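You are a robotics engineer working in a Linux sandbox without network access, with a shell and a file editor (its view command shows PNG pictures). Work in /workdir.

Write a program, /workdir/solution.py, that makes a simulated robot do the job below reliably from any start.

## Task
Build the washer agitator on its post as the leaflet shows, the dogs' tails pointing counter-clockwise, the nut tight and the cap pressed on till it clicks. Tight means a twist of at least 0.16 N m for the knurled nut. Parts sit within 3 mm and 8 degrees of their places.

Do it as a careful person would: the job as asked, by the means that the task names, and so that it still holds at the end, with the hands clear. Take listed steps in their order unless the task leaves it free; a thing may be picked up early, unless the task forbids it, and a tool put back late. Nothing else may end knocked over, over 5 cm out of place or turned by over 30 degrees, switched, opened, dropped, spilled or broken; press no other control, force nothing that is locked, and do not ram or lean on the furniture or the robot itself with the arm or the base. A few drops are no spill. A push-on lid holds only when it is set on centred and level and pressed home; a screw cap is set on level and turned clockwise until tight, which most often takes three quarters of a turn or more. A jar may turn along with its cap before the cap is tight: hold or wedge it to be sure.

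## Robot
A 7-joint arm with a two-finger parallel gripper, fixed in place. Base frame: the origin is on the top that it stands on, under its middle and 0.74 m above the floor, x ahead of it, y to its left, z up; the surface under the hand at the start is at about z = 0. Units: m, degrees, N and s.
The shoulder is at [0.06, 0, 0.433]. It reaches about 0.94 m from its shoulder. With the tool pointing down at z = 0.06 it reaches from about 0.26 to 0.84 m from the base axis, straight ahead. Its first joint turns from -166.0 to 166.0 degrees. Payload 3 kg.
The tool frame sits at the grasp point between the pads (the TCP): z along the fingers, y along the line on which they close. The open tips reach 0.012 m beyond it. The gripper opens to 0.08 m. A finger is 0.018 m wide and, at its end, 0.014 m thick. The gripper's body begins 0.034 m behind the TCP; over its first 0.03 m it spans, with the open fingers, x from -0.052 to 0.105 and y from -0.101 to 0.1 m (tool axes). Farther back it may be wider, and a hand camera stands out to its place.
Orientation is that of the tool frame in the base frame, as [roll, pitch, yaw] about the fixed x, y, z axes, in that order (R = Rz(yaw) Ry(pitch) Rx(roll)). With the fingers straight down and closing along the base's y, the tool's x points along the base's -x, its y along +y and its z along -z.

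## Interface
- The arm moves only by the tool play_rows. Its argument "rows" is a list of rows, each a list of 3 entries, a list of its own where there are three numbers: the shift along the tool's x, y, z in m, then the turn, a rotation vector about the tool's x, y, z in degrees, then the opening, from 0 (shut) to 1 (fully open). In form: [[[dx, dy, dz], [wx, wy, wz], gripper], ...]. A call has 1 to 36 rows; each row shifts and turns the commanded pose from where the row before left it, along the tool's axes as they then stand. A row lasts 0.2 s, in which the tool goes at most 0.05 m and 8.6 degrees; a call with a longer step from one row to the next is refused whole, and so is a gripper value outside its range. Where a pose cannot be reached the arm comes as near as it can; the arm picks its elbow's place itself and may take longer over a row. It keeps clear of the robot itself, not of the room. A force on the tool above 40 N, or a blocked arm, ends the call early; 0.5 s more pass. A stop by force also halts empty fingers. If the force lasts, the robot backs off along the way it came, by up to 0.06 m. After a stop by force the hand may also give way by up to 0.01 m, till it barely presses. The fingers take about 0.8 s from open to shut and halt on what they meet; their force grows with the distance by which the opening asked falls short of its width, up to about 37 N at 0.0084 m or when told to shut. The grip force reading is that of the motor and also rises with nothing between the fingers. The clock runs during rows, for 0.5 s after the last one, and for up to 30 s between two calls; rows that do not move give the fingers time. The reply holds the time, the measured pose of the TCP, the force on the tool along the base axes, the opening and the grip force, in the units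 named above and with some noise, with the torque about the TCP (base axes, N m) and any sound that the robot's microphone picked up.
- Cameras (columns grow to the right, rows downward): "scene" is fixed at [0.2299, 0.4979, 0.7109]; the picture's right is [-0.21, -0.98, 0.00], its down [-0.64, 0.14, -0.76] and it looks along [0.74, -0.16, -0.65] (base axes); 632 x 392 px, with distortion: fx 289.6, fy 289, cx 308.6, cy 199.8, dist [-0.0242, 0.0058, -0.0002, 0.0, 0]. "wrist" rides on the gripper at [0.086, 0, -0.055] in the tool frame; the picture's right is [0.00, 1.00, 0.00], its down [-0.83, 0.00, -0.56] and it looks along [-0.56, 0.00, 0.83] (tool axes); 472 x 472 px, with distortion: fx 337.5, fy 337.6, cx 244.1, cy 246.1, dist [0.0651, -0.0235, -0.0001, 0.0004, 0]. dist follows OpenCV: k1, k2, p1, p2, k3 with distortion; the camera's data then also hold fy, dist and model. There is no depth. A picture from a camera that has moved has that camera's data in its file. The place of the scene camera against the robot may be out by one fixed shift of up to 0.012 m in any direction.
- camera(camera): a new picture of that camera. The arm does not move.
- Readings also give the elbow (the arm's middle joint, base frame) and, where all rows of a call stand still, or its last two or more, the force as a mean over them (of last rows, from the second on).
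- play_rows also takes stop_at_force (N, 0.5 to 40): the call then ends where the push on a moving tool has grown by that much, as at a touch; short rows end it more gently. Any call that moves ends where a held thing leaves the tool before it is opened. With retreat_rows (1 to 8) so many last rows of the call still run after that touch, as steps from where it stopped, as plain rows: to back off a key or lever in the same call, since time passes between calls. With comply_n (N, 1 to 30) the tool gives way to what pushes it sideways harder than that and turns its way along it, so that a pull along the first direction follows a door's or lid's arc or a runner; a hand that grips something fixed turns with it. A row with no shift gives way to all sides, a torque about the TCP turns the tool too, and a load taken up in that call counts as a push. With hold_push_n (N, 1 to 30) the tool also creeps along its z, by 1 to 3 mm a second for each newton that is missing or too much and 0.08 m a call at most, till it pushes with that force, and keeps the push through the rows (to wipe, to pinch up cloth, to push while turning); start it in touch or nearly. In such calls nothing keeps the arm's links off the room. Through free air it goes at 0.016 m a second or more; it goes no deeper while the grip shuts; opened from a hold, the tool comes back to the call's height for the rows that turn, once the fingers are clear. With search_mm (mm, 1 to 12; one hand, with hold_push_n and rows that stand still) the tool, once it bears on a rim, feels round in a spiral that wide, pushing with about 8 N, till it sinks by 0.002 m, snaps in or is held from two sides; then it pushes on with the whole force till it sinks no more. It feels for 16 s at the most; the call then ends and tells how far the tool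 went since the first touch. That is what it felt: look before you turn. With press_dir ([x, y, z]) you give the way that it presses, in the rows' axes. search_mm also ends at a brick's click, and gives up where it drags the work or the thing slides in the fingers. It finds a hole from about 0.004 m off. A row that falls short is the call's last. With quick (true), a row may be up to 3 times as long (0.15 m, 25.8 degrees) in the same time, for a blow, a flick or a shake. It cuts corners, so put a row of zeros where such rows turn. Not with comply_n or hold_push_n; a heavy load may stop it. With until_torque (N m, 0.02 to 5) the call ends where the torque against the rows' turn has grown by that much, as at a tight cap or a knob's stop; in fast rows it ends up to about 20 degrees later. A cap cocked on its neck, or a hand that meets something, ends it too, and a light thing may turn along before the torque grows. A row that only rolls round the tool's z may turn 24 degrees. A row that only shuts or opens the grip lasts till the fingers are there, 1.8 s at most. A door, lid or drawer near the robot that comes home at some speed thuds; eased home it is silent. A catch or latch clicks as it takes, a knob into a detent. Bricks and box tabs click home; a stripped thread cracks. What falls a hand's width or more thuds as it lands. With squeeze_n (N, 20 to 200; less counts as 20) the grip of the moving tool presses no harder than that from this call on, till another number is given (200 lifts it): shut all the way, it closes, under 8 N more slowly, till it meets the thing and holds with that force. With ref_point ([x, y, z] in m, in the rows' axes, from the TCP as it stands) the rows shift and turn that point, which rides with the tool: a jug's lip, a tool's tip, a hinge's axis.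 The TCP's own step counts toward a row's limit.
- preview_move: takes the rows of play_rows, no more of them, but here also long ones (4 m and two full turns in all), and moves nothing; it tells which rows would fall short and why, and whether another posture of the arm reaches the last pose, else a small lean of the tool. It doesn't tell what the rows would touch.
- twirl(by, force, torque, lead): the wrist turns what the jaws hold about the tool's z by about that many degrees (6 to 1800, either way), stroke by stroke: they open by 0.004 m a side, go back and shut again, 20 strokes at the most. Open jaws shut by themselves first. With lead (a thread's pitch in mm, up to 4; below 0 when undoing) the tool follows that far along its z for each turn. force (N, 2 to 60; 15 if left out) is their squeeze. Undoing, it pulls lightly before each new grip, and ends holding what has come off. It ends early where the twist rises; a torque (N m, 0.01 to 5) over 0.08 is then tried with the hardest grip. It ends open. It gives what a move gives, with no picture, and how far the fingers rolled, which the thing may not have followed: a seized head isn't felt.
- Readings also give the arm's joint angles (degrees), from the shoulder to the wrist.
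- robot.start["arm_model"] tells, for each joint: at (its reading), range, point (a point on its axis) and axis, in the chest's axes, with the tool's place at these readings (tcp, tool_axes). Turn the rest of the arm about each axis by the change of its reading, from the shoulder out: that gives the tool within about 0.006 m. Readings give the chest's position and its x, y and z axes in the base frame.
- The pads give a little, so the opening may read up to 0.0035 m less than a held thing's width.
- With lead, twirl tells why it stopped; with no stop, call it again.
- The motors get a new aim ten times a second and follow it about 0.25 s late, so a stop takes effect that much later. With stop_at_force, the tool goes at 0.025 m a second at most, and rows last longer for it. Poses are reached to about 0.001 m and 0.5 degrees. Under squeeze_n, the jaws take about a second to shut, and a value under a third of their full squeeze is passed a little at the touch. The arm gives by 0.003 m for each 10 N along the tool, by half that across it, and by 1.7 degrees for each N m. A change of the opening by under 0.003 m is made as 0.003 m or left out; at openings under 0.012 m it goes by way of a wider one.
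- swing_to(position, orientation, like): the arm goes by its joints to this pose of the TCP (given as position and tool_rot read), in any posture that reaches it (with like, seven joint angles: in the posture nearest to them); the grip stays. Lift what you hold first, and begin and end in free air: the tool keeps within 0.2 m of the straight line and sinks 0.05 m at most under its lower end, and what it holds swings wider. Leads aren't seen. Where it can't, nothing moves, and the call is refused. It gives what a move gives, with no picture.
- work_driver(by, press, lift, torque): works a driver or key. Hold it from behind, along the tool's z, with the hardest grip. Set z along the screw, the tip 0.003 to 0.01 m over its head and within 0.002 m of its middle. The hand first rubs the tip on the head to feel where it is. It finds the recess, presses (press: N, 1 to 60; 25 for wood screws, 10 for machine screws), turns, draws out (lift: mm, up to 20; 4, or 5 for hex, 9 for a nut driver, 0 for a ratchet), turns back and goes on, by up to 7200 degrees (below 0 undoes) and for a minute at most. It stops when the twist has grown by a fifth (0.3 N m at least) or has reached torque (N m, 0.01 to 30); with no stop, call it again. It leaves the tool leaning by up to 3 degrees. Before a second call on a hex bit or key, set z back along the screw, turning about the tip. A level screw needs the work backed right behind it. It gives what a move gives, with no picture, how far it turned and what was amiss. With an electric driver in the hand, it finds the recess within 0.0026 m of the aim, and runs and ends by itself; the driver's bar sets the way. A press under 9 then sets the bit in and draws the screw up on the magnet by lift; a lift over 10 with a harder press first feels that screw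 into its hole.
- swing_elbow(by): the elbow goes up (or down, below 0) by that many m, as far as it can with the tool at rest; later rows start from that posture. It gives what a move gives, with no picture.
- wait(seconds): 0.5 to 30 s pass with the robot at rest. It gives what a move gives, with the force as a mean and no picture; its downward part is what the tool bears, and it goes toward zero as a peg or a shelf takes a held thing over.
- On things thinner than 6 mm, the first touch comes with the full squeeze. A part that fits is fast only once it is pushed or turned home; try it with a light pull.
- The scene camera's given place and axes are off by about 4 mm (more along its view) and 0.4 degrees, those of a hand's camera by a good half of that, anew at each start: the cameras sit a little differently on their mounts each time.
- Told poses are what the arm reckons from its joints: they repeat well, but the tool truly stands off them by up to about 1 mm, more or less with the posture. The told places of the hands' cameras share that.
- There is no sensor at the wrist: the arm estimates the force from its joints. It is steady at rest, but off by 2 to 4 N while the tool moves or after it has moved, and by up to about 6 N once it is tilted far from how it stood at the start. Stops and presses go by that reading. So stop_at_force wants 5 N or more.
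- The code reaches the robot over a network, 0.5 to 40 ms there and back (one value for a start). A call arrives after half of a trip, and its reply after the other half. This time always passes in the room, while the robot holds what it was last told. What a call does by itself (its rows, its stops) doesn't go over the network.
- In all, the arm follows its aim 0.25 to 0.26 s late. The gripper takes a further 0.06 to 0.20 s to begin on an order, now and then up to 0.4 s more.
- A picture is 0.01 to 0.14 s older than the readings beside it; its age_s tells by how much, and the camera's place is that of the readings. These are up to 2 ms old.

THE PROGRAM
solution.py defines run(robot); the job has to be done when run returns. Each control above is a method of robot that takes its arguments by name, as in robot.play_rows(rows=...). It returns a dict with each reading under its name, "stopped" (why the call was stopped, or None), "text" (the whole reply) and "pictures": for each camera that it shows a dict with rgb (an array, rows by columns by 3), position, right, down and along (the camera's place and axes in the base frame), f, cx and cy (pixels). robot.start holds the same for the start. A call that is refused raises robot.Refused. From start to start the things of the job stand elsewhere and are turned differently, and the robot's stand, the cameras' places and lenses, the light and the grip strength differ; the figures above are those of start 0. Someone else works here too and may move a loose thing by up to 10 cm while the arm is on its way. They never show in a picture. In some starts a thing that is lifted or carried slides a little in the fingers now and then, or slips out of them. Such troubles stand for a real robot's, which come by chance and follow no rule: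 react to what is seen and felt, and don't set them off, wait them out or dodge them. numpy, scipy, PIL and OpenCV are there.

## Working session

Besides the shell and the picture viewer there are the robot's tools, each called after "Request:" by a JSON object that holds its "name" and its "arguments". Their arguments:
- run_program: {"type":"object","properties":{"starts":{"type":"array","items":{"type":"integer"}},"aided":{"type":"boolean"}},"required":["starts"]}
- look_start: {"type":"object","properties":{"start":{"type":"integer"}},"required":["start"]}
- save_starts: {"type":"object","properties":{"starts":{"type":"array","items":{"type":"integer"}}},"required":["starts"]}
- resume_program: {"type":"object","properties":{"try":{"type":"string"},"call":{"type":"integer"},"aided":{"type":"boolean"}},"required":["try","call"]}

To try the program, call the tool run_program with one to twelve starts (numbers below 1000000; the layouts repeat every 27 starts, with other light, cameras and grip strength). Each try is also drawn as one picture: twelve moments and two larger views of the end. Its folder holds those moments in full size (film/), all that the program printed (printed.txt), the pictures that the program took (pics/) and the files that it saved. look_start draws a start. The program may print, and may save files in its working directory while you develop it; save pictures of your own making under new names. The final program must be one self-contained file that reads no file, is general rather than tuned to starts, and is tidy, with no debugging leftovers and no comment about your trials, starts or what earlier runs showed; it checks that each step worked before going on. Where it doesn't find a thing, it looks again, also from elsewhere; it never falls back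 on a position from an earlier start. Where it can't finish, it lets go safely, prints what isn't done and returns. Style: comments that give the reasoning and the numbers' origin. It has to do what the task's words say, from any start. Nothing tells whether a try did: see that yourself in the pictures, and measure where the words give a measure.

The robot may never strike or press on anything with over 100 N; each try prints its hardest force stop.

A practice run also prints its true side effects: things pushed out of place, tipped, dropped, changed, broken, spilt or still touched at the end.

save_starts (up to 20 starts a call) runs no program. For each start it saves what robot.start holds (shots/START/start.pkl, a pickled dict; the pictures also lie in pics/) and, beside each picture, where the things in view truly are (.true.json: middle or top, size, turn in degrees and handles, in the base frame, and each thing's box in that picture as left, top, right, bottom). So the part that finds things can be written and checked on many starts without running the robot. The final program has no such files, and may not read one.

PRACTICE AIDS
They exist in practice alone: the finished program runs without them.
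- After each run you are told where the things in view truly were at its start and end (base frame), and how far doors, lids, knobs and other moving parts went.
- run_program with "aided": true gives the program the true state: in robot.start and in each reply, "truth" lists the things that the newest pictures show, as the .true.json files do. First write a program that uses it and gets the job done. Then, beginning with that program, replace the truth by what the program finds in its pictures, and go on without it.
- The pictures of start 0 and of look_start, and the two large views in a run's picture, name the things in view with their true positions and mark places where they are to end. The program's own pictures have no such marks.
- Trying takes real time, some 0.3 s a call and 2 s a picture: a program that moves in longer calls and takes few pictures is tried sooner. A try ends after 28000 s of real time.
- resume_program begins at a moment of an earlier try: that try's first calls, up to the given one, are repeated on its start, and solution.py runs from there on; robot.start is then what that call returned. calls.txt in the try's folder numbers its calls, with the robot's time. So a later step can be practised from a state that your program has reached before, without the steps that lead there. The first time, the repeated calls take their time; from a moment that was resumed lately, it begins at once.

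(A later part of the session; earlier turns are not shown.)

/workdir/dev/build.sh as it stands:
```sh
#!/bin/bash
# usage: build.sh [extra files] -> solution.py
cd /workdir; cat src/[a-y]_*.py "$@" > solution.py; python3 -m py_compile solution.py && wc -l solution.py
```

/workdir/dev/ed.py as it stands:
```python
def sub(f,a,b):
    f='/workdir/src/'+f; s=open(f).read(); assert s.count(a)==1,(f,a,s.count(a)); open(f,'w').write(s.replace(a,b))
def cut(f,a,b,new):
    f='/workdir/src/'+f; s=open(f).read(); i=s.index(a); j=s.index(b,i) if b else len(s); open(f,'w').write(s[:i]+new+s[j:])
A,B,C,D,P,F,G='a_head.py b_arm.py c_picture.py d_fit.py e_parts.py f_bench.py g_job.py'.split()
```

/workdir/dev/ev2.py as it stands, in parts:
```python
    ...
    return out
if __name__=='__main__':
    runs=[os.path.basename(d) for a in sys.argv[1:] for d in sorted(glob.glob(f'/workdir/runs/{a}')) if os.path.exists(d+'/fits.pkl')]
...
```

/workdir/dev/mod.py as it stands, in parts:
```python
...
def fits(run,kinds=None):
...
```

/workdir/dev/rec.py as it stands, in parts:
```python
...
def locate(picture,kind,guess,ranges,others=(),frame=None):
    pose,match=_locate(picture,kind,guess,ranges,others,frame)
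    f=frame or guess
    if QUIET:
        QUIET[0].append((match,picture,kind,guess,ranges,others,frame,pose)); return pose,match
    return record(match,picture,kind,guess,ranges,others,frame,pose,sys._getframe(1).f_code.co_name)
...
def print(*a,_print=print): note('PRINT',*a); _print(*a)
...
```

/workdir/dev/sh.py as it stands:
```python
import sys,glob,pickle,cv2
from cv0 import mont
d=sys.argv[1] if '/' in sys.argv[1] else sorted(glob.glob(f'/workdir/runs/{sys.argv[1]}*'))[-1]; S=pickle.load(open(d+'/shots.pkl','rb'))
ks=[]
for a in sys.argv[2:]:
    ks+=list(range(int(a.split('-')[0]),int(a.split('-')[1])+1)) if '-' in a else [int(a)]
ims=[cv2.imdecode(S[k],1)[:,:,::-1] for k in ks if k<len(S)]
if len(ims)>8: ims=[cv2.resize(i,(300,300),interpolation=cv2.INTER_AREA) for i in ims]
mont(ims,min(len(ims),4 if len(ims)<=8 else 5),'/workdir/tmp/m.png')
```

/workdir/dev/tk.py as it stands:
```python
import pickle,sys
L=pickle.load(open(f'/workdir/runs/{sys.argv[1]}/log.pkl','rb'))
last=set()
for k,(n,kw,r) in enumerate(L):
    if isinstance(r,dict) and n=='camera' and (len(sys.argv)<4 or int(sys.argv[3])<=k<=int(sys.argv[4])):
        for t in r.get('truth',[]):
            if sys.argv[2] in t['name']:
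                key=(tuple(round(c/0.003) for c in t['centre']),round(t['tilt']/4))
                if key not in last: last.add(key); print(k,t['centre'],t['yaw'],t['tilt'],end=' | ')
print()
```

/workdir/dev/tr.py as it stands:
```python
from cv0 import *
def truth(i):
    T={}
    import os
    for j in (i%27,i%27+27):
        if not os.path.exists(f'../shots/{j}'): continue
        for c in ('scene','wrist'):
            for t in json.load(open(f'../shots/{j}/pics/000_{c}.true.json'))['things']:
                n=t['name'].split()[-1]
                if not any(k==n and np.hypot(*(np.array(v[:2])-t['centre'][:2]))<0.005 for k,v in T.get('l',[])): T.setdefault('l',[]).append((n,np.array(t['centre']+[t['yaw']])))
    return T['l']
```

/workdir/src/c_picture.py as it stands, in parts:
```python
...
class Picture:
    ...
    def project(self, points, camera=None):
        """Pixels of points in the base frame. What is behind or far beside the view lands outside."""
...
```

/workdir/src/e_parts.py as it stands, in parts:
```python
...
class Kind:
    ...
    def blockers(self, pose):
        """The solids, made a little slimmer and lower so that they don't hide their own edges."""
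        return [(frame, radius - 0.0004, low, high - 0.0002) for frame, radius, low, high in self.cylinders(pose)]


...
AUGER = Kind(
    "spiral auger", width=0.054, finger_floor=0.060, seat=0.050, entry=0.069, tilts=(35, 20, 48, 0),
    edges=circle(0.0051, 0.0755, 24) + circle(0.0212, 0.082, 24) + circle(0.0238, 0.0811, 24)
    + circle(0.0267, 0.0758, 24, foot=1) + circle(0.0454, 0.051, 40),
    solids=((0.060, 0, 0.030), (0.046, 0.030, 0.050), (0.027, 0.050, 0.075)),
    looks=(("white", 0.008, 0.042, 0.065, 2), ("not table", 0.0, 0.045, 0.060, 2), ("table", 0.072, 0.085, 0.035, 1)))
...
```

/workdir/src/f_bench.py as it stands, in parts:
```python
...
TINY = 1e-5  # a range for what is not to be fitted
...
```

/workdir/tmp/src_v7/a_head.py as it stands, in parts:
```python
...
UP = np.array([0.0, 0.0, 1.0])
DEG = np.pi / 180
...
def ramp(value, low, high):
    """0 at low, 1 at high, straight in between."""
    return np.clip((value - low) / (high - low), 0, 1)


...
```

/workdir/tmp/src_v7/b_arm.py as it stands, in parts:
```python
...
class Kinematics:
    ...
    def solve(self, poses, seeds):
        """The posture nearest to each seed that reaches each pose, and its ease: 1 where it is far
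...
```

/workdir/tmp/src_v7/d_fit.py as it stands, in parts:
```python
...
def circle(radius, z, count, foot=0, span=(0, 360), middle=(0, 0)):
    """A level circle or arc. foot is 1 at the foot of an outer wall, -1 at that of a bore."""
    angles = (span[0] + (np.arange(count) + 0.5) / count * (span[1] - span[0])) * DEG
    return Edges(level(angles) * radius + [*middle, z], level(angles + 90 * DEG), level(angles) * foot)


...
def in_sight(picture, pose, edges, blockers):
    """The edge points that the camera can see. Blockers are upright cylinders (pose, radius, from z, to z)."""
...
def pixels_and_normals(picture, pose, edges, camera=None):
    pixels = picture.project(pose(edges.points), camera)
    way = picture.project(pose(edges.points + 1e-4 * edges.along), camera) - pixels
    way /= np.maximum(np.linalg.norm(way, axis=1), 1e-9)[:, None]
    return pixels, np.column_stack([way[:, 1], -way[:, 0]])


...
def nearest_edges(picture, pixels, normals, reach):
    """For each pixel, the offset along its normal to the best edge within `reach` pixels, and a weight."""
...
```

Request:
{"name": "run_program", "arguments": {"starts": [25,26], "aided": true}}

```text
start 25: the program ran to its end; ended at 690 s after 391 calls; force stops 0; side effects: none; picture: runs/035_start25/film.png
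truly, at the start (base frame, m): bearing ring middle [0.755, 0.094, 0.005], turned -109.0 degrees; ratchet cam middle [0.536, 0.257, 0.017], turned -46.0 degrees; ratchet dog middle [0.442, 0.256, 0.006], turned -113.0 degrees; ratchet dog middle [0.622, 0.18, 0.006], turned 93.0 degrees; ratchet dog middle [0.649, 0.218, 0.006], turned 79.0 degrees; ratchet dog middle [0.592, -0.039, 0.006], turned -102.0 degrees; dog keeper middle [0.86, 0.107, 0.008], turned 91.0 degrees; spiral auger middle [0.354, -0.037, 0.041], turned 152.0 degrees; knurled nut middle [0.27, 0.095, 0.01], turned -43.0 degrees; agitator cap middle [0.358, 0.24, 0.016], turned 104.0 degrees; leaflet middle [0.529, -0.274, 0.133], turned 172.0 degrees
truly, at the end (base frame, m): spiral auger middle [0.496, 0.079, 0.091], turned 167.0 degrees; agitator cap middle [0.491, 0.08, 0.141], turned 60.0 degrees; leaflet middle [0.529, -0.274, 0.133], turned 172.0 degrees
Fitting the cap: the cap has slipped out of the fingers.
The agitator is built.
calls 392 real 457 cpu 55

start 26: the program ran to its end; ended at 781 s after 455 calls; force stops 0; side effects: none; picture: runs/035_start26/film.png
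truly, at the start (base frame, m): bearing ring middle [0.691, 0.133, 0.005], turned -87.0 degrees; ratchet cam middle [0.52, 0.335, 0.017], turned -29.0 degrees; ratchet dog middle [0.829, 0.244, 0.006], turned 77.0 degrees; ratchet dog middle [0.641, 0.328, 0.006], turned 114.0 degrees; ratchet dog middle [0.607, 0.286, 0.006], turned 113.0 degrees; ratchet dog middle [0.802, 0.294, 0.006], turned 125.0 degrees; dog keeper middle [0.58, -0.041, 0.008], turned -141.0 degrees; spiral auger middle [0.347, 0.029, 0.041], turned 39.0 degrees; knurled nut middle [0.427, 0.256, 0.01], turned -72.0 degrees; agitator cap middle [0.349, 0.188, 0.016], turned 95.0 degrees; leaflet middle [0.64, -0.215, 0.133], turned -179.0 degrees
truly, at the end (base frame, m): spiral auger middle [0.538, 0.125, 0.091], turned 54.0 degrees; agitator cap middle [0.541, 0.13, 0.141], turned 81.0 degrees; leaflet middle [0.64, -0.215, 0.133], turned -179.0 degrees
Fitting the knurled nut: the knurled nut is not where it was.
Fitting the cap: the cap has slipped out of the fingers.
The agitator is built.
calls 456 real 513 cpu 69
```

```bash
cd /workdir; for r in 035_start25 035_start26; do echo == $r; awk '/^install knurled/{f=1} f' runs/$r/notes.txt | grep -E "postures|TROUBLE in (insp|pick|put|roll)|roll_over|relocate|put_aside" | sed -E 's/ lean0.0 d\[.*r\[[^]]*\]//' | cut -c1-120; tail -16 runs/$r/notes.txt | sed -E "s/lean.*//" | cut -c1-170; (cd dev; python3 tk.py $r nut | cut -c1-500); done
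```

```text
== 035_start25
 L127 #299 ed nut m0.93 p[684.7 -15.7 0.0] yaw-120.5 postures 0.45 0.93
 L128 #301 ed nut m0.69 p[684.9 -14.6 0.0] yaw59.6 postures 0.45 0.69
roll_over
 L132 #317 ed nut m0.94 p[702.8 -48.3 0.0] yaw0.0 postures 0.94 0.50
 L133 #319 ed nut m0.92 p[702.5 -48.3 0.0] yaw0.0 postures 0.92 0.36
  #379 play_ 6  t675.3 p[489.1 77.1 180.3] F[-0.7, 0.3, 0.9] o73.0 g0.1  
  #380 play_ 9 {'stop_at_force': 8} t677.6 p[489.3 78.5 145.1] F[-1.3, 0.6, 1.0] o73.0 g0.1  
 L164 #381 cap m0.48 p[489.0 80.1 127.2] yaw-0.0 
  #382 play_ 1  t679.5 p[489.3 78.5 145.1] F[-1.4, 0.5, 1.0] o53.9 g25.2  
set_on 
press_on  
  #383 play_ 1 {'stop_at_force': 6} t680.8 p[490.8 79.1 145.7] F[-0.1, 0.9, 1.9] o53.9 g24.7  stopped in row 1: TOUCH
 L165 #384 cap m0.70 p[490.7 79.8 127.9] yaw-0.0 
  #385 play_ 12 {'stop_at_force': 20} t683.8 p[490.7 78.8 144.1] F[-1.3, 0.8, -0.4] o53.9 g24.7  heard: snap | stopped in row 12: TOUCH
 L166 #386 cap m0.80 p[490.5 79.4 127.0] yaw0.1 
  #387 play_ 1  t684.8 p[490.8 78.8 144.0] F[-1.7, 1.1, -0.6] o63.8 g0.0  
  #388 play_ 8  t686.9 p[490.3 78.3 214.0] F[-1.5, 0.0, -1.1] o63.8 g0.1  
  #389 play_ 1  t688.0 p[490.3 78.3 213.9] F[-1.6, 0.0, -1.0] o79.8 g0.0  
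 L167 #390 cap m0.75 p[490.8 79.1 125.6] yaw-0.0 
PRINT The agitator is built.
  #391 play_ 5  t689.7 p[490.4 78.8 264.1] F[-1.4, -0.1, -0.1] o79.8 g0.1  
3 [0.27, 0.095, 0.01] -43.0 0 | 36 [0.288, 0.113, 0.052] -43.0 0 | 45 [0.73, -0.07, 0.01] -16.0 0 | 56 [0.713, -0.07, 0.059] -16.0 0 | 66 [0.685, -0.015, 0.014] -30.0 90 | 310 [0.699, 0.009, 0.054] -30.0 90 | 317 [0.703, -0.048, 0.01] 116.0 0 | 328 [0.702, -0.048, 0.062] 116.0 0 | 332 [0.49, 0.079, 0.172] 145.0 0 | 335 [0.49, 0.079, 0.156] 145.0 0 | 338 [0.49, 0.08, 0.144] 145.0 0 | 347 [0.49, 0.08, 0.137] 152.0 0 | 
== 035_start26
 L128 #312 ed nut m0.79 p[807.0 22.9 0.7] yaw-2.2 postures 0.51 0.79
 L129 #314 ed nut m0.83 p[808.1 25.3 0.7] yaw179.5 postures 0.43 0.83
TROUBLE in pick: the knurled nut is not where it was
 L150 #342 ed nut m0.84 p[807.2 22.5 0.7] yaw-1.7 postures 0.46 0.84
 L151 #344 ed nut m0.82 p[808.2 25.3 0.7] yaw179.4 postures 0.36 0.82
relocate knurled nut 
 L155 #360 ed nut m0.89 p[754.9 20.5 0.7] yaw90.2 postures 0.47 0.89
 L156 #362 ed nut m0.82 p[755.2 20.7 0.7] yaw90.0 postures 0.32 0.82
roll_over
 L160 #380 ed nut m0.80 p[756.3 96.6 0.7] yaw0.0 postures 0.80 0.57
 L161 #382 ed nut m0.92 p[756.3 97.3 0.7] yaw-0.0 postures 0.92 0.44
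  #443 play_ 6  t767.6 p[542.2 130.0 180.6] F[0.3, -0.5, 0.7] o72.8 g0.1  
  #444 play_ 10 {'stop_at_force': 8} t770.1 p[540.7 130.6 145.6] F[-0.6, -0.7, 0.3] o72.8 g0.1  
 L192 #445 cap m0.69 p[541.0 130.7 127.5] yaw0.3 
  #446 play_ 1  t771.8 p[540.8 130.6 145.6] F[-0.6, -0.7, 0.3] o54.9 g22.5  
set_on 
press_on  
  #447 play_ 1 {'stop_at_force': 6} t772.9 p[540.2 131.1 145.6] F[-0.3, -0.4, 1.5] o54.9 g22.0  stopped in row 1: TOUCH
 L193 #448 cap m0.76 p[541.0 130.4 127.1] yaw0.2 
  #449 play_ 12 {'stop_at_force': 20} t775.1 p[540.8 130.6 144.0] F[-3.2, -0.3, 1.0] o54.9 g21.8  heard: snap | stopped in row 8: TOUCH
 L194 #450 cap m0.86 p[541.4 130.1 125.9] yaw0.1 
  #451 play_ 1  t776.1 p[541.2 130.6 144.1] F[-1.0, -0.2, 0.7] o65.0 g0.0  
  #452 play_ 8  t778.2 p[542.3 128.2 214.3] F[-0.9, 0.4, 0.7] o65.0 g0.1  
  #453 play_ 1  t779.3 p[542.3 128.2 214.3] F[-0.8, 0.5, 0.7] o80.0 g0.0  
 L195 #454 cap m1.00 p[540.8 130.4 125.5] yaw0.3 
PRINT The agitator is built.
  #455 play_ 5  t780.9 p[542.5 128.5 264.7] F[0.1, 0.2, 0.5] o80.0 g0.0  
4 [0.427, 0.256, 0.01] -72.0 0 | 37 [0.398, 0.255, 0.05] -72.0 0 | 47 [0.807, 0.024, 0.014] 90.0 90 | 353 [0.807, 0.024, 0.066] 90.0 90 | 360 [0.755, 0.02, 0.014] 0.0 90 | 371 [0.755, 0.048, 0.054] 0.0 90 | 380 [0.756, 0.096, 0.01] 28.0 0 | 391 [0.756, 0.096, 0.061] 28.0 0 | 395 [0.541, 0.13, 0.171] 148.0 0 | 398 [0.54, 0.13, 0.155] 148.0 0 | 401 [0.54, 0.13, 0.144] 148.0 0 | 411 [0.54, 0.13, 0.137] 149.0 0 | 
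```

```bash
cd /workdir; dev/build.sh dev/rec.py; cat dev/ty.py
```

```text
1862 solution.py
import pickle,sys,glob,numpy as np
for run in sys.argv[1:]:
  for d in sorted(glob.glob(f'/workdir/runs/{run}*')):
    L=pickle.load(open(d+'/log.pkl','rb')); last=None; out=[]
    for k,(n,kw,r) in enumerate(L):
        if isinstance(r,dict) and n=='camera':
            T=r.get('truth',[])
            cam=[t for t in T if 'cam' in t['name'] and 0.07<t['centre'][2]<0.08]
            if cam:
                c=cam[0]; dogs=[t for t in T if 't dog' in t['name'] and abs(t['centre'][2]-0.07)<0.002]
                s=f"{(c['yaw']+45)%90-45:.0f}"+str([int((t['yaw']-c['yaw']+45)%90-45) for t in dogs]).replace(' ','')
                if s!=last: out.append(f'#{k}:{s}'); last=s
    base=[l for l in open(d+'/notes.txt') if ' base m' in l][-1].split('yaw')[1].split()[0]
    print(d[-10:],'base',f'{(float(base)+45)%90-45:.1f}',' '.join(out))
```

Request:
{"name": "run_program", "arguments": {"starts": [54,55,56,57,58,59,60,61,62], "aided": true}}

```text
start 54: the program ran to its end; ended at 704 s after 377 calls; force stops 0; side effects: none; picture: runs/036_start54/film.png
truly, at the start (base frame, m): bearing ring middle [0.416, 0.257, 0.005], turned -115.0 degrees; ratchet cam middle [0.765, 0.195, 0.017], turned -174.0 degrees; ratchet dog middle [0.671, 0.251, 0.006], turned -178.0 degrees; ratchet dog middle [0.853, 0.09, 0.006], turned -122.0 degrees; ratchet dog middle [0.64, -0.045, 0.006], turned -23.0 degrees; ratchet dog middle [0.749, 0.001, 0.006], turned -150.0 degrees; dog keeper middle [0.704, 0.087, 0.008], turned 168.0 degrees; spiral auger middle [0.498, -0.009, 0.041], turned -81.0 degrees; knurled nut middle [0.403, 0.127, 0.01], turned 107.0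 degrees; agitator cap middle [0.583, 0.281, 0.016], turned -100.0 degrees; leaflet middle [0.562, -0.231, 0.133], turned -178.0 degrees
truly, at the end (base frame, m): spiral auger middle [0.538, 0.136, 0.091], turned -69.0 degrees; agitator cap middle [0.54, 0.13, 0.141], turned -100.0 degrees; leaflet middle [0.562, -0.231, 0.133], turned -178.0 degrees
Fitting the ratchet cam: the ratchet cam is not where it was.
Fitting the ratchet cam: the ratchet cam has slid in the fingers.
The agitator is built.
calls 378 real 541 cpu 64

start 55: the program ran to its end; ended at 803 s after 441 calls; force stops 0; side effects: none; picture: runs/036_start55/film.png
truly, at the start (base frame, m): bearing ring middle [0.779, 0.159, 0.005], turned 9.0 degrees; ratchet cam middle [0.505, 0.199, 0.017], turned -9.0 degrees; ratchet dog middle [0.728, 0.096, 0.006], turned -177.0 degrees; ratchet dog middle [0.831, 0.047, 0.006], turned 39.0 degrees; ratchet dog middle [0.725, -0.052, 0.006], turned -120.0 degrees; dog keeper middle [0.597, -0.145, 0.008], turned 66.0 degrees; spiral auger middle [0.378, 0.007, 0.041], turned -111.0 degrees; knurled nut middle [0.696, 0.0, 0.01], turned 126.0 degrees; agitator cap middle [0.38, 0.219, 0.016], turned -161.0 degrees
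truly, at the end (base frame, m): spiral auger middle [0.543, 0.035, 0.091], turned -111.0 degrees; agitator cap middle [0.541, 0.03, 0.141], turned 139.0 degrees; leaflet middle [0.565, -0.328, 0.133], turned -178.0 degrees
Fitting the ratchet dog: the ratchet dog is not where it was.
Fitting the ratchet dog: a move was cut short (stopped in row 5: the held thing left the tool; the commanded pose is now the measured one).
Fitting the ratchet dog: the ratchet dog has slid in the fingers.
The agitator is built.
calls 442 real 620 cpu 90

start 56: the program ran to its end; ended at 850 s after 409 calls; force stops 0; side effects: none; picture: runs/036_start56/film.png
truly, at the start (base frame, m): bearing ring middle [0.703, 0.193, 0.005], turned -116.0 degrees; ratchet cam middle [0.379, 0.115, 0.017], turned 87.0 degrees; ratchet dog middle [0.312, 0.204, 0.006], turned 0.0 degrees; ratchet dog middle [0.219, 0.26, 0.006], turned -136.0 degrees; ratchet dog middle [0.514, -0.007, 0.006], turned -149.0 degrees; ratchet dog middle [0.431, 0.012, 0.006], turned -72.0 degrees; dog keeper middle [0.409, 0.385, 0.008], turned 126.0 degrees; spiral auger middle [0.639, 0.306, 0.041], turned -152.0 degrees; knurled nut middle [0.581, 0.454, 0.01], turned -136.0 degrees; agitator cap middle [0.822, 0.373, 0.016], turned 143.0 degrees; leaflet middle [0.212, 0.459, 0.133], turned 43.0 degrees
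truly, at the end (base frame, m): spiral auger middle [0.489, 0.239, 0.091], turned -92.0 degrees; agitator cap middle [0.488, 0.234, 0.141], turned -157.0 degrees; leaflet middle [0.212, 0.459, 0.133], turned 43.0 degrees
Fitting the ratchet cam: the ratchet cam is not where it was.
Fitting the ratchet dog: a move was cut short (the held thing left the tool; the commanded pose is now the measured one).
The agitator is built.
calls 410 real 629 cpu 76

start 57: the program ran to its end; ended at 723 s after 412 calls; force stops 0; side effects: none; picture: runs/036_start57/film.png
truly, at the start (base frame, m): bearing ring middle [0.342, 0.364, 0.005], turned 123.0 degrees; ratchet cam middle [0.486, 0.446, 0.017], turned -85.0 degrees; ratchet dog middle [0.245, 0.246, 0.006], turned 22.0 degrees; ratchet dog middle [0.641, 0.558, 0.006], turned -72.0 degrees; ratchet dog middle [0.622, 0.611, 0.006], turned -157.0 degrees; ratchet dog middle [0.402, 0.403, 0.006], turned -123.0 degrees; dog keeper middle [0.743, 0.288, 0.008], turned -177.0 degrees; spiral auger middle [0.309, 0.13, 0.041], turned -19.0 degrees; knurled nut middle [0.298, 0.312, 0.01], turned -110.0 degrees; agitator cap middle [0.202, 0.288, 0.016], turned -132.0 degrees; leaflet middle [0.599, -0.045, 0.133], turned -150.0 degrees
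truly, at the end (base frame, m): spiral auger middle [0.426, 0.26, 0.091], turned 11.0 degrees; agitator cap middle [0.432, 0.261, 0.141], turned -177.0 degrees; leaflet middle [0.599, -0.045, 0.133], turned -150.0 degrees
Fitting the spiral auger: the spiral auger is not where it was.
The agitator is built.
calls 413 real 562 cpu 77

start 58: the program ran to its end; ended at 572 s after 305 calls; force stops 0; side effects: none; picture: runs/036_start58/film.png
truly, at the start (base frame, m): bearing ring middle [0.61, 0.167, 0.005], turned 75.0 degrees; ratchet cam middle [0.874, 0.034, 0.017], turned -94.0 degrees; ratchet dog middle [0.667, 0.185, 0.006], turned -166.0 degrees; ratchet dog middle [0.661, -0.034, 0.006], turned 19.0 degrees; ratchet dog middle [0.733, 0.241, 0.006], turned 70.0 degrees; ratchet dog middle [0.813, 0.148, 0.006], turned 62.0 degrees; dog keeper middle [0.739, 0.069, 0.008], turned 31.0 degrees; spiral auger middle [0.328, -0.021, 0.041], turned -90.0 degrees; knurled nut middle [0.375, 0.233, 0.01], turned -26.0 degrees; agitator cap middle [0.482, 0.193, 0.016], turned 79.0 degrees; leaflet middle [0.554, -0.296, 0.133], turned -176.0 degrees
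truly, at the end (base frame, m): spiral auger middle [0.539, 0.035, 0.091], turned -90.0 degrees; agitator cap middle [0.539, 0.03, 0.141], turned 50.0 degrees; leaflet middle [0.554, -0.296, 0.133], turned -176.0 degrees
The agitator is built.
calls 306 real 450 cpu 49

start 59: the program ran to its end; ended at 593 s after 312 calls; force stops 0; side effects: none; picture: runs/036_start59/film.png
truly, at the start (base frame, m): bearing ring middle [0.303, -0.128, 0.005], turned 56.0 degrees; ratchet cam middle [0.461, -0.457, 0.017], turned 57.0 degrees; ratchet dog middle [0.045, -0.275, 0.006], turned 128.0 degrees; ratchet dog middle [0.146, -0.32, 0.006], turned -120.0 degrees; ratchet dog middle [0.227, -0.434, 0.006], turned 76.0 degrees; ratchet dog middle [0.247, -0.372, 0.006], turned 46.0 degrees; dog keeper middle [0.336, -0.291, 0.008], turned 102.0 degrees; spiral auger middle [0.717, -0.279, 0.041], turned -35.0 degrees; knurled nut middle [0.579, -0.408, 0.01], turned -73.0 degrees; agitator cap middle [0.723, -0.45, 0.016], turned 167.0 degrees; leaflet middle [0.606, 0.047, 0.133], turned -3.0 degrees
truly, at the end (base frame, m): spiral auger middle [0.505, -0.283, 0.091], turned 25.0 degrees; agitator cap middle [0.51, -0.28, 0.141], turned 32.0 degrees; leaflet middle [0.606, 0.047, 0.133], turned -3.0 degrees
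The agitator is built.
calls 313 real 466 cpu 49

start 60: the program ran to its end; ended at 603 s after 329 calls; force stops 0; side effects: none; picture: runs/036_start60/film.png
truly, at the start (base frame, m): bearing ring middle [0.735, -0.353, 0.005], turned -93.0 degrees; ratchet cam middle [0.601, -0.288, 0.017], turned 42.0 degrees; ratchet dog middle [0.619, -0.601, 0.006], turned -66.0 degrees; ratchet dog middle [0.581, -0.398, 0.006], turned -160.0 degrees; ratchet dog middle [0.522, -0.233, 0.006], turned -139.0 degrees; ratchet dog middle [0.492, -0.459, 0.006], turned -82.0 degrees; dog keeper middle [0.63, -0.466, 0.008], turned 54.0 degrees; spiral auger middle [0.295, -0.238, 0.041], turned 37.0 degrees; knurled nut middle [0.437, -0.123, 0.01], turned 105.0 degrees; agitator cap middle [0.369, -0.083, 0.016], turned 15.0 degrees; leaflet middle [0.287, -0.58, 0.133], turned 129.0 degrees
truly, at the end (base frame, m): spiral auger middle [0.434, -0.328, 0.091], turned 37.0 degrees; agitator cap middle [0.439, -0.325, 0.141], turned -15.0 degrees; leaflet middle [0.287, -0.58, 0.133], turned 129.0 degrees
The agitator is built.
calls 330 real 458 cpu 54

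start 61: the program ran to its end; ended at 659 s after 356 calls; force stops 0; side effects: none; picture: runs/036_start61/film.png
truly, at the start (base frame, m): bearing ring middle [0.377, 0.156, 0.005], turned 81.0 degrees; ratchet cam middle [0.617, 0.027, 0.017], turned 21.0 degrees; ratchet dog middle [0.625, -0.104, 0.006], turned -145.0 degrees; ratchet dog middle [0.439, 0.187, 0.006], turned -9.0 degrees; ratchet dog middle [0.883, -0.064, 0.006], turned 36.0 degrees; ratchet dog middle [0.698, 0.076, 0.006], turned -169.0 degrees; dog keeper middle [0.784, 0.084, 0.008], turned -151.0 degrees; spiral auger middle [0.473, -0.152, 0.041], turned 177.0 degrees; knurled nut middle [0.343, 0.069, 0.01], turned -137.0 degrees; agitator cap middle [0.259, -0.015, 0.016], turned -29.0 degrees; leaflet middle [0.552, -0.349, 0.133], turned 175.0 degrees
truly, at the end (base frame, m): spiral auger middle [0.495, -0.019, 0.091], turned -169.0 degrees; agitator cap middle [0.489, -0.02, 0.141], turned -30.0 degrees; leaflet middle [0.552, -0.349, 0.133], turned 175.0 degrees
Fitting the ratchet dog: the ratchet dog is not where it was.
The agitator is built.
calls 357 real 507 cpu 63

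start 62: the program ran to its end; ended at 716 s after 392 calls; force stops 0; side effects: none; picture: runs/036_start62/film.png
truly, at the start (base frame, m): bearing ring middle [0.345, 0.326, 0.005], turned -139.0 degrees; ratchet cam middle [0.345, 0.77, 0.017], turned -80.0 degrees; ratchet dog middle [0.422, 0.697, 0.006], turned 174.0 degrees; ratchet dog middle [0.304, 0.588, 0.006], turned -147.0 degrees; ratchet dog middle [0.385, 0.462, 0.006], turned 59.0 degrees; ratchet dog middle [0.269, 0.621, 0.006], turned -162.0 degrees; dog keeper middle [0.489, 0.487, 0.008], turned -38.0 degrees; spiral auger middle [0.05, 0.305, 0.041], turned -47.0 degrees; knurled nut middle [0.013, 0.435, 0.01], turned 33.0 degrees; agitator cap middle [0.102, 0.473, 0.016], turned -83.0 degrees; leaflet middle [0.439, 0.177, 0.133], turned -132.0 degrees
truly, at the end (base frame, m): spiral auger middle [0.225, 0.404, 0.091], turned -166.0 degrees; agitator cap middle [0.22, 0.403, 0.141], turned -113.0 degrees; leaflet middle [0.439, 0.177, 0.133], turned -132.0 degrees
Fitting the spiral auger: the spiral auger can't be made out in the hand.
The agitator is built.
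calls 393 real 549 cpu 63
```

```bash
cd /workdir/dev; cat > vf.py <<'E'
# last true pose of every part on the post, against the cap's axis and the cam's pins
import pickle,sys,glob,numpy as np
for run in sys.argv[1:]:
  for d in sorted(glob.glob(f'/workdir/runs/{run}*')):
    L=pickle.load(open(d+'/log.pkl','rb'))
    Ts=[r['truth'] for n,kw,r in L if isinstance(r,dict) and n=='camera' and 'truth' in r]
    cap=[t for T in Ts for t in T if 'cap' in t['name']][-1]; c=np.array(cap['centre'][:2]); s=''
    for name in ('ring','cam','keeper','nut'):
        t=[t for T in Ts for t in T if name in t['name']][-1]
        s+=f" {name} {np.linalg.norm(t['centre'][:2]-c)*1000:.0f}/{t['centre'][2]*1000:.0f}/{t['tilt']}"
    T=[T for T in Ts if sum('t dog' in t['name'] and np.linalg.norm(t['centre'][:2]-c)<0.04 for t in T)==4 and any('cam' in t['name'] for t in T)][-1]
    cam=[t for t in T if 'cam' in t['name']][0]
    base=float([l for l in open(d+'/notes.txt') if ' base m' in l][-1].split('yaw')[1].split()[0])
    dogs=[t for t in T if 't dog' in t['name']]
    print(d[-11:],s,'camyaw %.0f'%((cam['yaw']-base+45)%90-45),'dogs',[(int((t['yaw']-base+45)%90-45),round(t['centre'][2]*1000)) for t in dogs],
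      'ccw',[int((np.degrees(np.arctan2(*(t['centre'][:2]-c)[::-1]))-t['yaw']+180)%360-180) for t in dogs])
E
python3 vf.py 036; cd ..; grep -B7 "TROUBLE in pick: the spiral\|TROUBLE in set_on: the spiral" runs/036_start62/notes.txt | cut -c1-170; grep -B3 "TROUBLE in inspect\|TROUBLE in pick" runs/036_start61/notes.txt runs/036_start57/notes.txt -h | cut -c1-170
```

```text
036_start54  ring 1/55/0 cam 0/77/0 keeper 1/85/0 nut 0/137/0 camyaw -2 dogs [(-1, 70), (-2, 70), (-1, 70), (-2, 70)] ccw [12, 13, 15, 16]
036_start55  ring 1/55/0 cam 1/77/0 keeper 1/85/0 nut 1/137/0 camyaw 0 dogs [(0, 70), (0, 70), (0, 70), (1, 70)] ccw [15, 14, 15, 13]
036_start56  ring 1/55/0 cam 1/77/0 keeper 1/85/0 nut 1/137/0 camyaw 0 dogs [(-1, 70), (0, 70), (-1, 70), (1, 70)] ccw [13, 16, 16, 10]
036_start57  ring 1/55/0 cam 1/77/0 keeper 0/85/0 nut 1/137/0 camyaw 0 dogs [(0, 70), (0, 70), (0, 70), (1, 70)] ccw [15, 14, 13, 15]
036_start58  ring 1/55/0 cam 1/77/0 keeper 1/85/0 nut 1/137/0 camyaw 0 dogs [(0, 70), (1, 70), (1, 70), (0, 70)] ccw [12, 12, 16, 14]
036_start59  ring 0/55/0 cam 0/77/0 keeper 1/85/0 nut 0/137/0 camyaw -0 dogs [(-1, 70), (-1, 70), (0, 70), (-1, 70)] ccw [16, 16, 13, 14]
036_start60  ring 0/55/0 cam 0/77/0 keeper 0/85/0 nut 0/137/0 camyaw 0 dogs [(0, 70), (0, 70), (1, 70), (1, 70)] ccw [14, 14, 15, 13]
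036_start61  ring 1/55/0 cam 1/77/0 keeper 1/85/0 nut 1/137/0 camyaw 0 dogs [(1, 70), (1, 70), (1, 70), (0, 70)] ccw [16, 14, 15, 12]
036_start62  ring 1/55/0 cam 0/77/0 keeper 0/85/0 nut 1/137/0 camyaw 0 dogs [(0, 70), (-1, 70), (0, 70), (0, 70)] ccw [15, 18, 15, 12]
  #263 swing 0  t389.1 p[53.0 323.6 270.0] F[0.3, 0.5, -0.4] o54.3 g19.6 [87, -1, 4, 145, 1, 71, 0] 
  #264 swing 0  t391.1 p[218.7 402.8 270.6] F[0.7, 1.1, -0.1] o54.3 g20.3 [68, 15, 2, 123, -3, 78, -4] 
  #265 swing 0  t392.7 p[220.2 403.0 238.8] F[-0.1, 0.8, 0.7] o54.3 g20.0 [67, 18, 2, 123, -4, 74, -3] 
set_on 
  #266 play_ 4 {'stop_at_force': 8} t394.0 p[219.2 403.2 238.5] F[0.0, 0.9, 0.5] o54.0 g18.8  
 L113 #267  auger m0.39 p[218.0 401.5 163.1] yaw-15.2 lean1.4 d[1.7 0.1 1.5] r[ 0.  -1.2  0. ]
 L114 #267  auger m0.55 p[218.5 403.3 160.9] yaw-15.2 lean0.8 d[-0.2 0.1 8.2] r[ 0.1 -0.7  0. ]
TROUBLE in set_on: the spiral auger can't be made out in the hand
  #140 play_ 1  t195.7 p[695.5 73.8 76.2] F[-0.4, -1.1, -0.8] o44.7 g0.0  
  #141 swing 0  t197.3 p[696.3 118.6 83.9] F[0.4, 0.4, -1.5] o44.7 g0.1 [11, 49, 0, 101, 0, 30, 27] 
 L60 #142 et dog m0.00 p[694.1 111.5 0.2] yaw-16.3 lean0.0 d[0.0 0.0 0.0] r[0. 0. 0.]
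TROUBLE in pick: the ratchet dog is not where it was
--
  #299 play_ 1  t434.4 p[347.9 145.7 197.5] F[-0.1, -2.6, 0.9] o72.0 g0.1  
  #300 swing 0  t435.5 p[349.3 148.7 134.3] F[-0.9, -1.7, 1.3] o72.0 g0.1 [29, 20, -1, 144, -1, 51, -1] 
 L123 #301  auger m0.23 p[314.7 130.6 -0.1] yaw-0.0 lean0.0 d[-0.1 1.9 0.0] r[-0. -0. -0.]
TROUBLE in pick: the spiral auger is not where it was
```

```bash
cd /workdir/dev; cat > ms.py <<'E'
# lowest accepted-looking matches per kind and caller
import pickle,sys,glob,collections,numpy as np
D=collections.defaultdict(list)
for run in sys.argv[1:]:
  for d in sorted(glob.glob(f'/workdir/runs/{run}*')):
    best={}
    for i,f in enumerate(pickle.load(open(d+'/fits.pkl','rb'))):
        key=(f['kind'][-6:],f['who'],f['k'])
        if f['match']>=best.get(key,(0,))[0]: best[key]=(f['match'],i)
    for key,(m,i) in best.items(): D[key[:2]].append((m,d.split('start')[1],i))
for key in sorted(D):
    if key[1] in('find_on_post','find_dogs','<genexpr>','calibrate'): continue
    v=sorted(D[key]); print(*key,len(v),'med %.2f'%v[len(v)//2][0],' '.join(f'{m:.2f}@{s}:{i}' for m,s,i in v[:4]))
E
python3 ms.py 036 035 032 030; python3 sh.py 036_start62 112 113 114
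```

```text
 auger bench_measure 21 med 0.94 0.82@62:135 0.83@24:41 0.84@57:48 0.88@54:170
 auger check_place 37 med 0.77 0.23@57:123 0.58@25:119 0.62@58:103 0.63@21:129
 auger measure 70 med 0.63 0.50@62:139 0.51@56:148 0.52@54:173 0.54@59:104
 auger set_on 17 med 0.84 0.62@56:156 0.67@59:112 0.76@22:120 0.79@55:159
base hover 205 med 0.66 0.00@22:116 0.00@24:196 0.00@25:122 0.00@55:155
cap bench_measure 38 med 1.00 0.90@16:118 0.90@25:74 0.94@16:142 0.95@23:38
cap check_place 44 med 0.94 0.45@18:182 0.46@62:161 0.48@25:164 0.64@18:181
cap measure 86 med 0.94 0.68@54:201 0.70@62:163 0.70@25:149 0.70@25:165
cap set_on 17 med 1.00 0.75@25:167 0.97@57:178 0.97@24:221 0.98@60:142
ed nut bench_measure 72 med 0.89 0.49@25:39 0.69@25:128 0.76@24:46 0.79@26:128
ed nut check_place 56 med 0.84 0.34@26:131 0.46@25:129 0.48@26:153 0.56@26:158
ed nut measure 78 med 0.84 0.63@26:9 0.66@25:7 0.67@23:42 0.73@24:45
ed nut set_on 17 med 0.87 0.77@16:152 0.82@59:123 0.83@18:161 0.83@57:167
et cam bench_measure 25 med 0.91 0.80@25:25 0.82@23:53 0.84@54:14 0.85@18:46
et cam check_place 40 med 0.85 0.06@56:16 0.09@54:17 0.60@57:18 0.63@55:19
et cam hover 137 med 0.86 0.62@18:123 0.64@62:91 0.69@16:88 0.71@54:152
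et cam measure 73 med 0.84 0.41@18:18 0.61@21:19 0.63@21:21 0.65@54:53
et cam set_on 17 med 0.87 0.78@18:56 0.79@25:37 0.80@22:33 0.81@62:28
et dog bench_measure 249 med 1.00 0.52@24:47 0.55@61:59 0.77@22:24 0.80@61:4
et dog check_place 222 med 0.99 0.00@23:25 0.00@23:145 0.00@61:60 0.00@21:60
et dog measure 312 med 0.84 0.00@16:73 0.00@16:90 0.00@18:69 0.00@18:87
g ring bench_measure 22 med 0.90 0.50@21:3 0.69@55:3 0.72@62:7 0.72@22:3
g ring check_place 36 med 0.81 0.45@16:7 0.49@60:5 0.51@55:8 0.53@21:6
g ring measure 66 med 0.85 0.56@54:7 0.59@21:9 0.59@24:58 0.60@55:10
g ring set_on 16 med 0.88 0.71@18:13 0.76@60:12 0.78@16:15 0.78@25:24
keeper bench_measure 28 med 0.99 0.75@25:14 0.87@62:30 0.92@54:126 0.92@22:35
keeper check_place 34 med 0.94 0.58@21:119 0.63@57:114 0.65@55:140 0.65@60:100
keeper measure 68 med 0.87 0.63@56:142 0.63@25:111 0.63@18:138 0.65@59:99
keeper set_on 17 med 0.84 0.61@56:143 0.66@59:100 0.73@62:107 0.79@25:116
```

View /workdir/tmp/m.png

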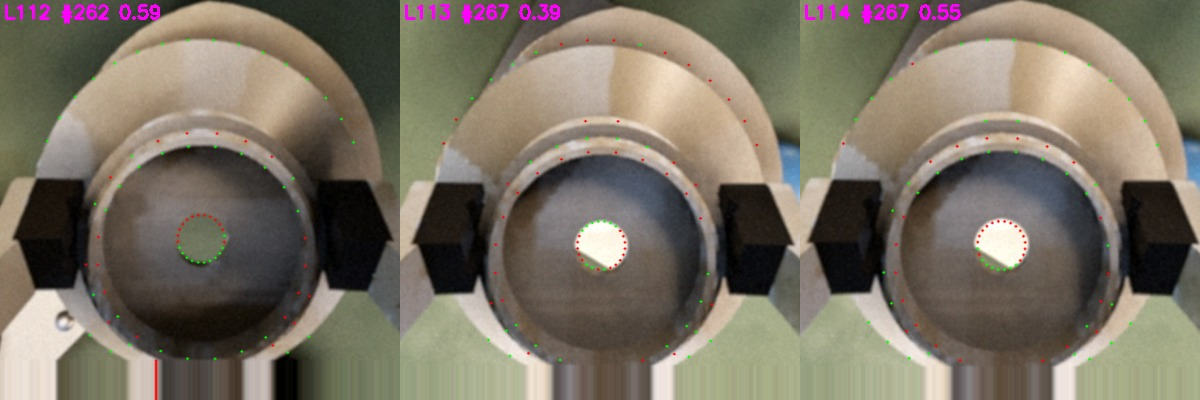

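```bash
cd /workdir/dev; cat > t38.py <<'E'
from mod import *
Fs=[]
for d in sorted(glob.glob('/workdir/runs/036*')+glob.glob('/workdir/runs/035*')+glob.glob('/workdir/runs/030*')):
    best={}
    for f in fits(d.split('/')[-1],['spiral auger']):
        if f['match']>0.45 and f['match']>best.get(f['k'],{'match':0})['match']: best[f['k']]=f
    Fs+=list(best.values())
pickle.dump([{k:(v if k not in('picture','kind','guess','frame','pose','others','truth') else None) for k,v in f.items()} for f in Fs][:0],open('/dev/null','wb'))
C0=[(0.0051,0.0755,0),(0.0212,0.082,0),(0.0238,0.0811,0),(0.0267,0.0758,1),(0.0454,0.051,0)]
def stats(C,refit=False):
    E=sum((circle(r,z,24 if r<0.04 else 40,foot=ft) for r,z,ft in C[1:]),circle(C[0][0],C[0][1],24)); K=replace(AUGER,edges=E)
    out={}; ms={}
    for f in Fs:
        p=f['picture']; pose=f['pose']
        if refit: pose,m=locate(p,K,pose,f['ranges'] if f['who']!='measure' else (0.0015,0.0015,0.003,1*DEG,3*DEG,TINY),f['others'],f['frame']); ms.setdefault(f['who'],[]).append(m)
        for j,(r,z,ft) in enumerate(C):
            sh=in_sight(p,pose,circle(r,z,48,foot=ft),K.blockers(pose))
            if len(sh.points)<3: continue
            px,n=pixels_and_normals(p,pose,sh); o,w=nearest_edges(p,px,n,4)
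            radial=sh.points*[1,1,0]/r
            dr=np.sum((p.project(pose(sh.points+0.001*radial))-px)*n,1); dz=np.sum((p.project(pose(sh.points+0.001*UP))-px)*n,1)
            out.setdefault((j,f['who']=='measure'),[]).append(np.column_stack([o,w,dr,dz]))
    new=[]
    for j,(r,z,ft) in enumerate(C):
        A=np.vstack(out[j,True]+out[j,False]); x=np.zeros(2)
        for _ in range(10):
            e=A[:,0]-A[:,2:]@x; t=A[:,1]/(1+(e/0.8)**2)**2; x=np.linalg.solve(A[:,2:].T@(A[:,2:]*t[:,None])+50*np.eye(2),A[:,2:].T@(t*A[:,0]))
        print(j,round(r*1000,2),round(z*1000,2),x.round(2),*['%s rate %.2f'%(h,np.mean((np.abs(B[:,0])<1)*ramp(B[:,1],0,.3))) for h in (True,False) for B in [np.vstack(out[j,h])]])
        new.append((r+x[0]/1000,z+x[1]/1000,ft))
    print({k:(round(min(v),2),round(float(np.median(v)),2)) for k,v in ms.items()})
    return new
if __name__=='__main__':
    C=stats(C0,True)
    for _ in range(3): C=stats(C,True)
E
python3 t38.py
```

```text
0 5.1 75.5 [ 0.23 -0.43] True rate 0.46 False rate 0.69
1 21.2 82.0 [0.02 0.28] True rate 0.61 False rate 0.88
2 23.8 81.1 [ 0.21 -0.52] True rate 0.41 False rate 0.75
3 26.7 75.8 [0.01 0.  ] True rate 0.94 False rate 0.86
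4 45.4 51.0 [-0.01 -0.01] True rate 0.84 False rate 0.83
{'bench_measure': (0.82, 0.95), 'check_place': (0.59, 0.77), 'measure': (0.5, 0.62), 'set_on': (0.61, 0.86)}
0 5.33 75.07 [ 0.04 -0.01] True rate 0.71 False rate 0.87
1 21.22 82.28 [0.02 0.16] True rate 0.73 False rate 0.89
2 24.01 80.58 [ 0.08 -0.34] True rate 0.53 False rate 0.75
3 26.71 75.8 [0.   0.01] True rate 0.94 False rate 0.88
4 45.39 50.99 [-0.   -0.03] True rate 0.85 False rate 0.83
{'bench_measure': (0.78, 0.95), 'check_place': (0.6, 0.82), 'measure': (0.57, 0.75), 'set_on': (0.61, 0.87)}
0 5.37 75.05 [0.01 0.02] True rate 0.73 False rate 0.88
1 21.24 82.44 [0.   0.05] True rate 0.79 False rate 0.89
2 24.09 80.24 [ 0.04 -0.15] True rate 0.64 False rate 0.74
3 26.72 75.82 [-0.    0.02] True rate 0.94 False rate 0.88
4 45.39 50.96 [ 0.   -0.02] True rate 0.85 False rate 0.83
{'bench_measure': (0.72, 0.94), 'check_place': (0.63, 0.81), 'measure': (0.58, 0.79), 'set_on': (0.61, 0.86)}
0 5.38 75.07 [0.   0.02] True rate 0.73 False rate 0.88
1 21.24 82.49 [-0.    0.03] True rate 0.79 False rate 0.89
2 24.12 80.09 [ 0.02 -0.06] True rate 0.71 False rate 0.75
3 26.71 75.83 [-0.01  0.02] True rate 0.94 False rate 0.88
4 45.39 50.95 [ 0.   -0.01] True rate 0.85 False rate 0.83
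{'bench_measure': (0.69, 0.94), 'check_place': (0.63, 0.82), 'measure': (0.6, 0.81), 'set_on': (0.61, 0.84)}
```

```bash
cd /workdir/dev; python3 - <<'E'
from ed import *
sub(P,"circle(0.0051, 0.0755, 24) + circle(0.0212, 0.082, 24) + circle(0.0238, 0.0811, 24)","circle(0.0054, 0.0751, 24) + circle(0.0212, 0.0825, 24) + circle(0.0241, 0.0801, 24)")
E
cd ..; cp -r src tmp/src_v8; dev/build.sh dev/rec.py
```

```text
1862 solution.py
```

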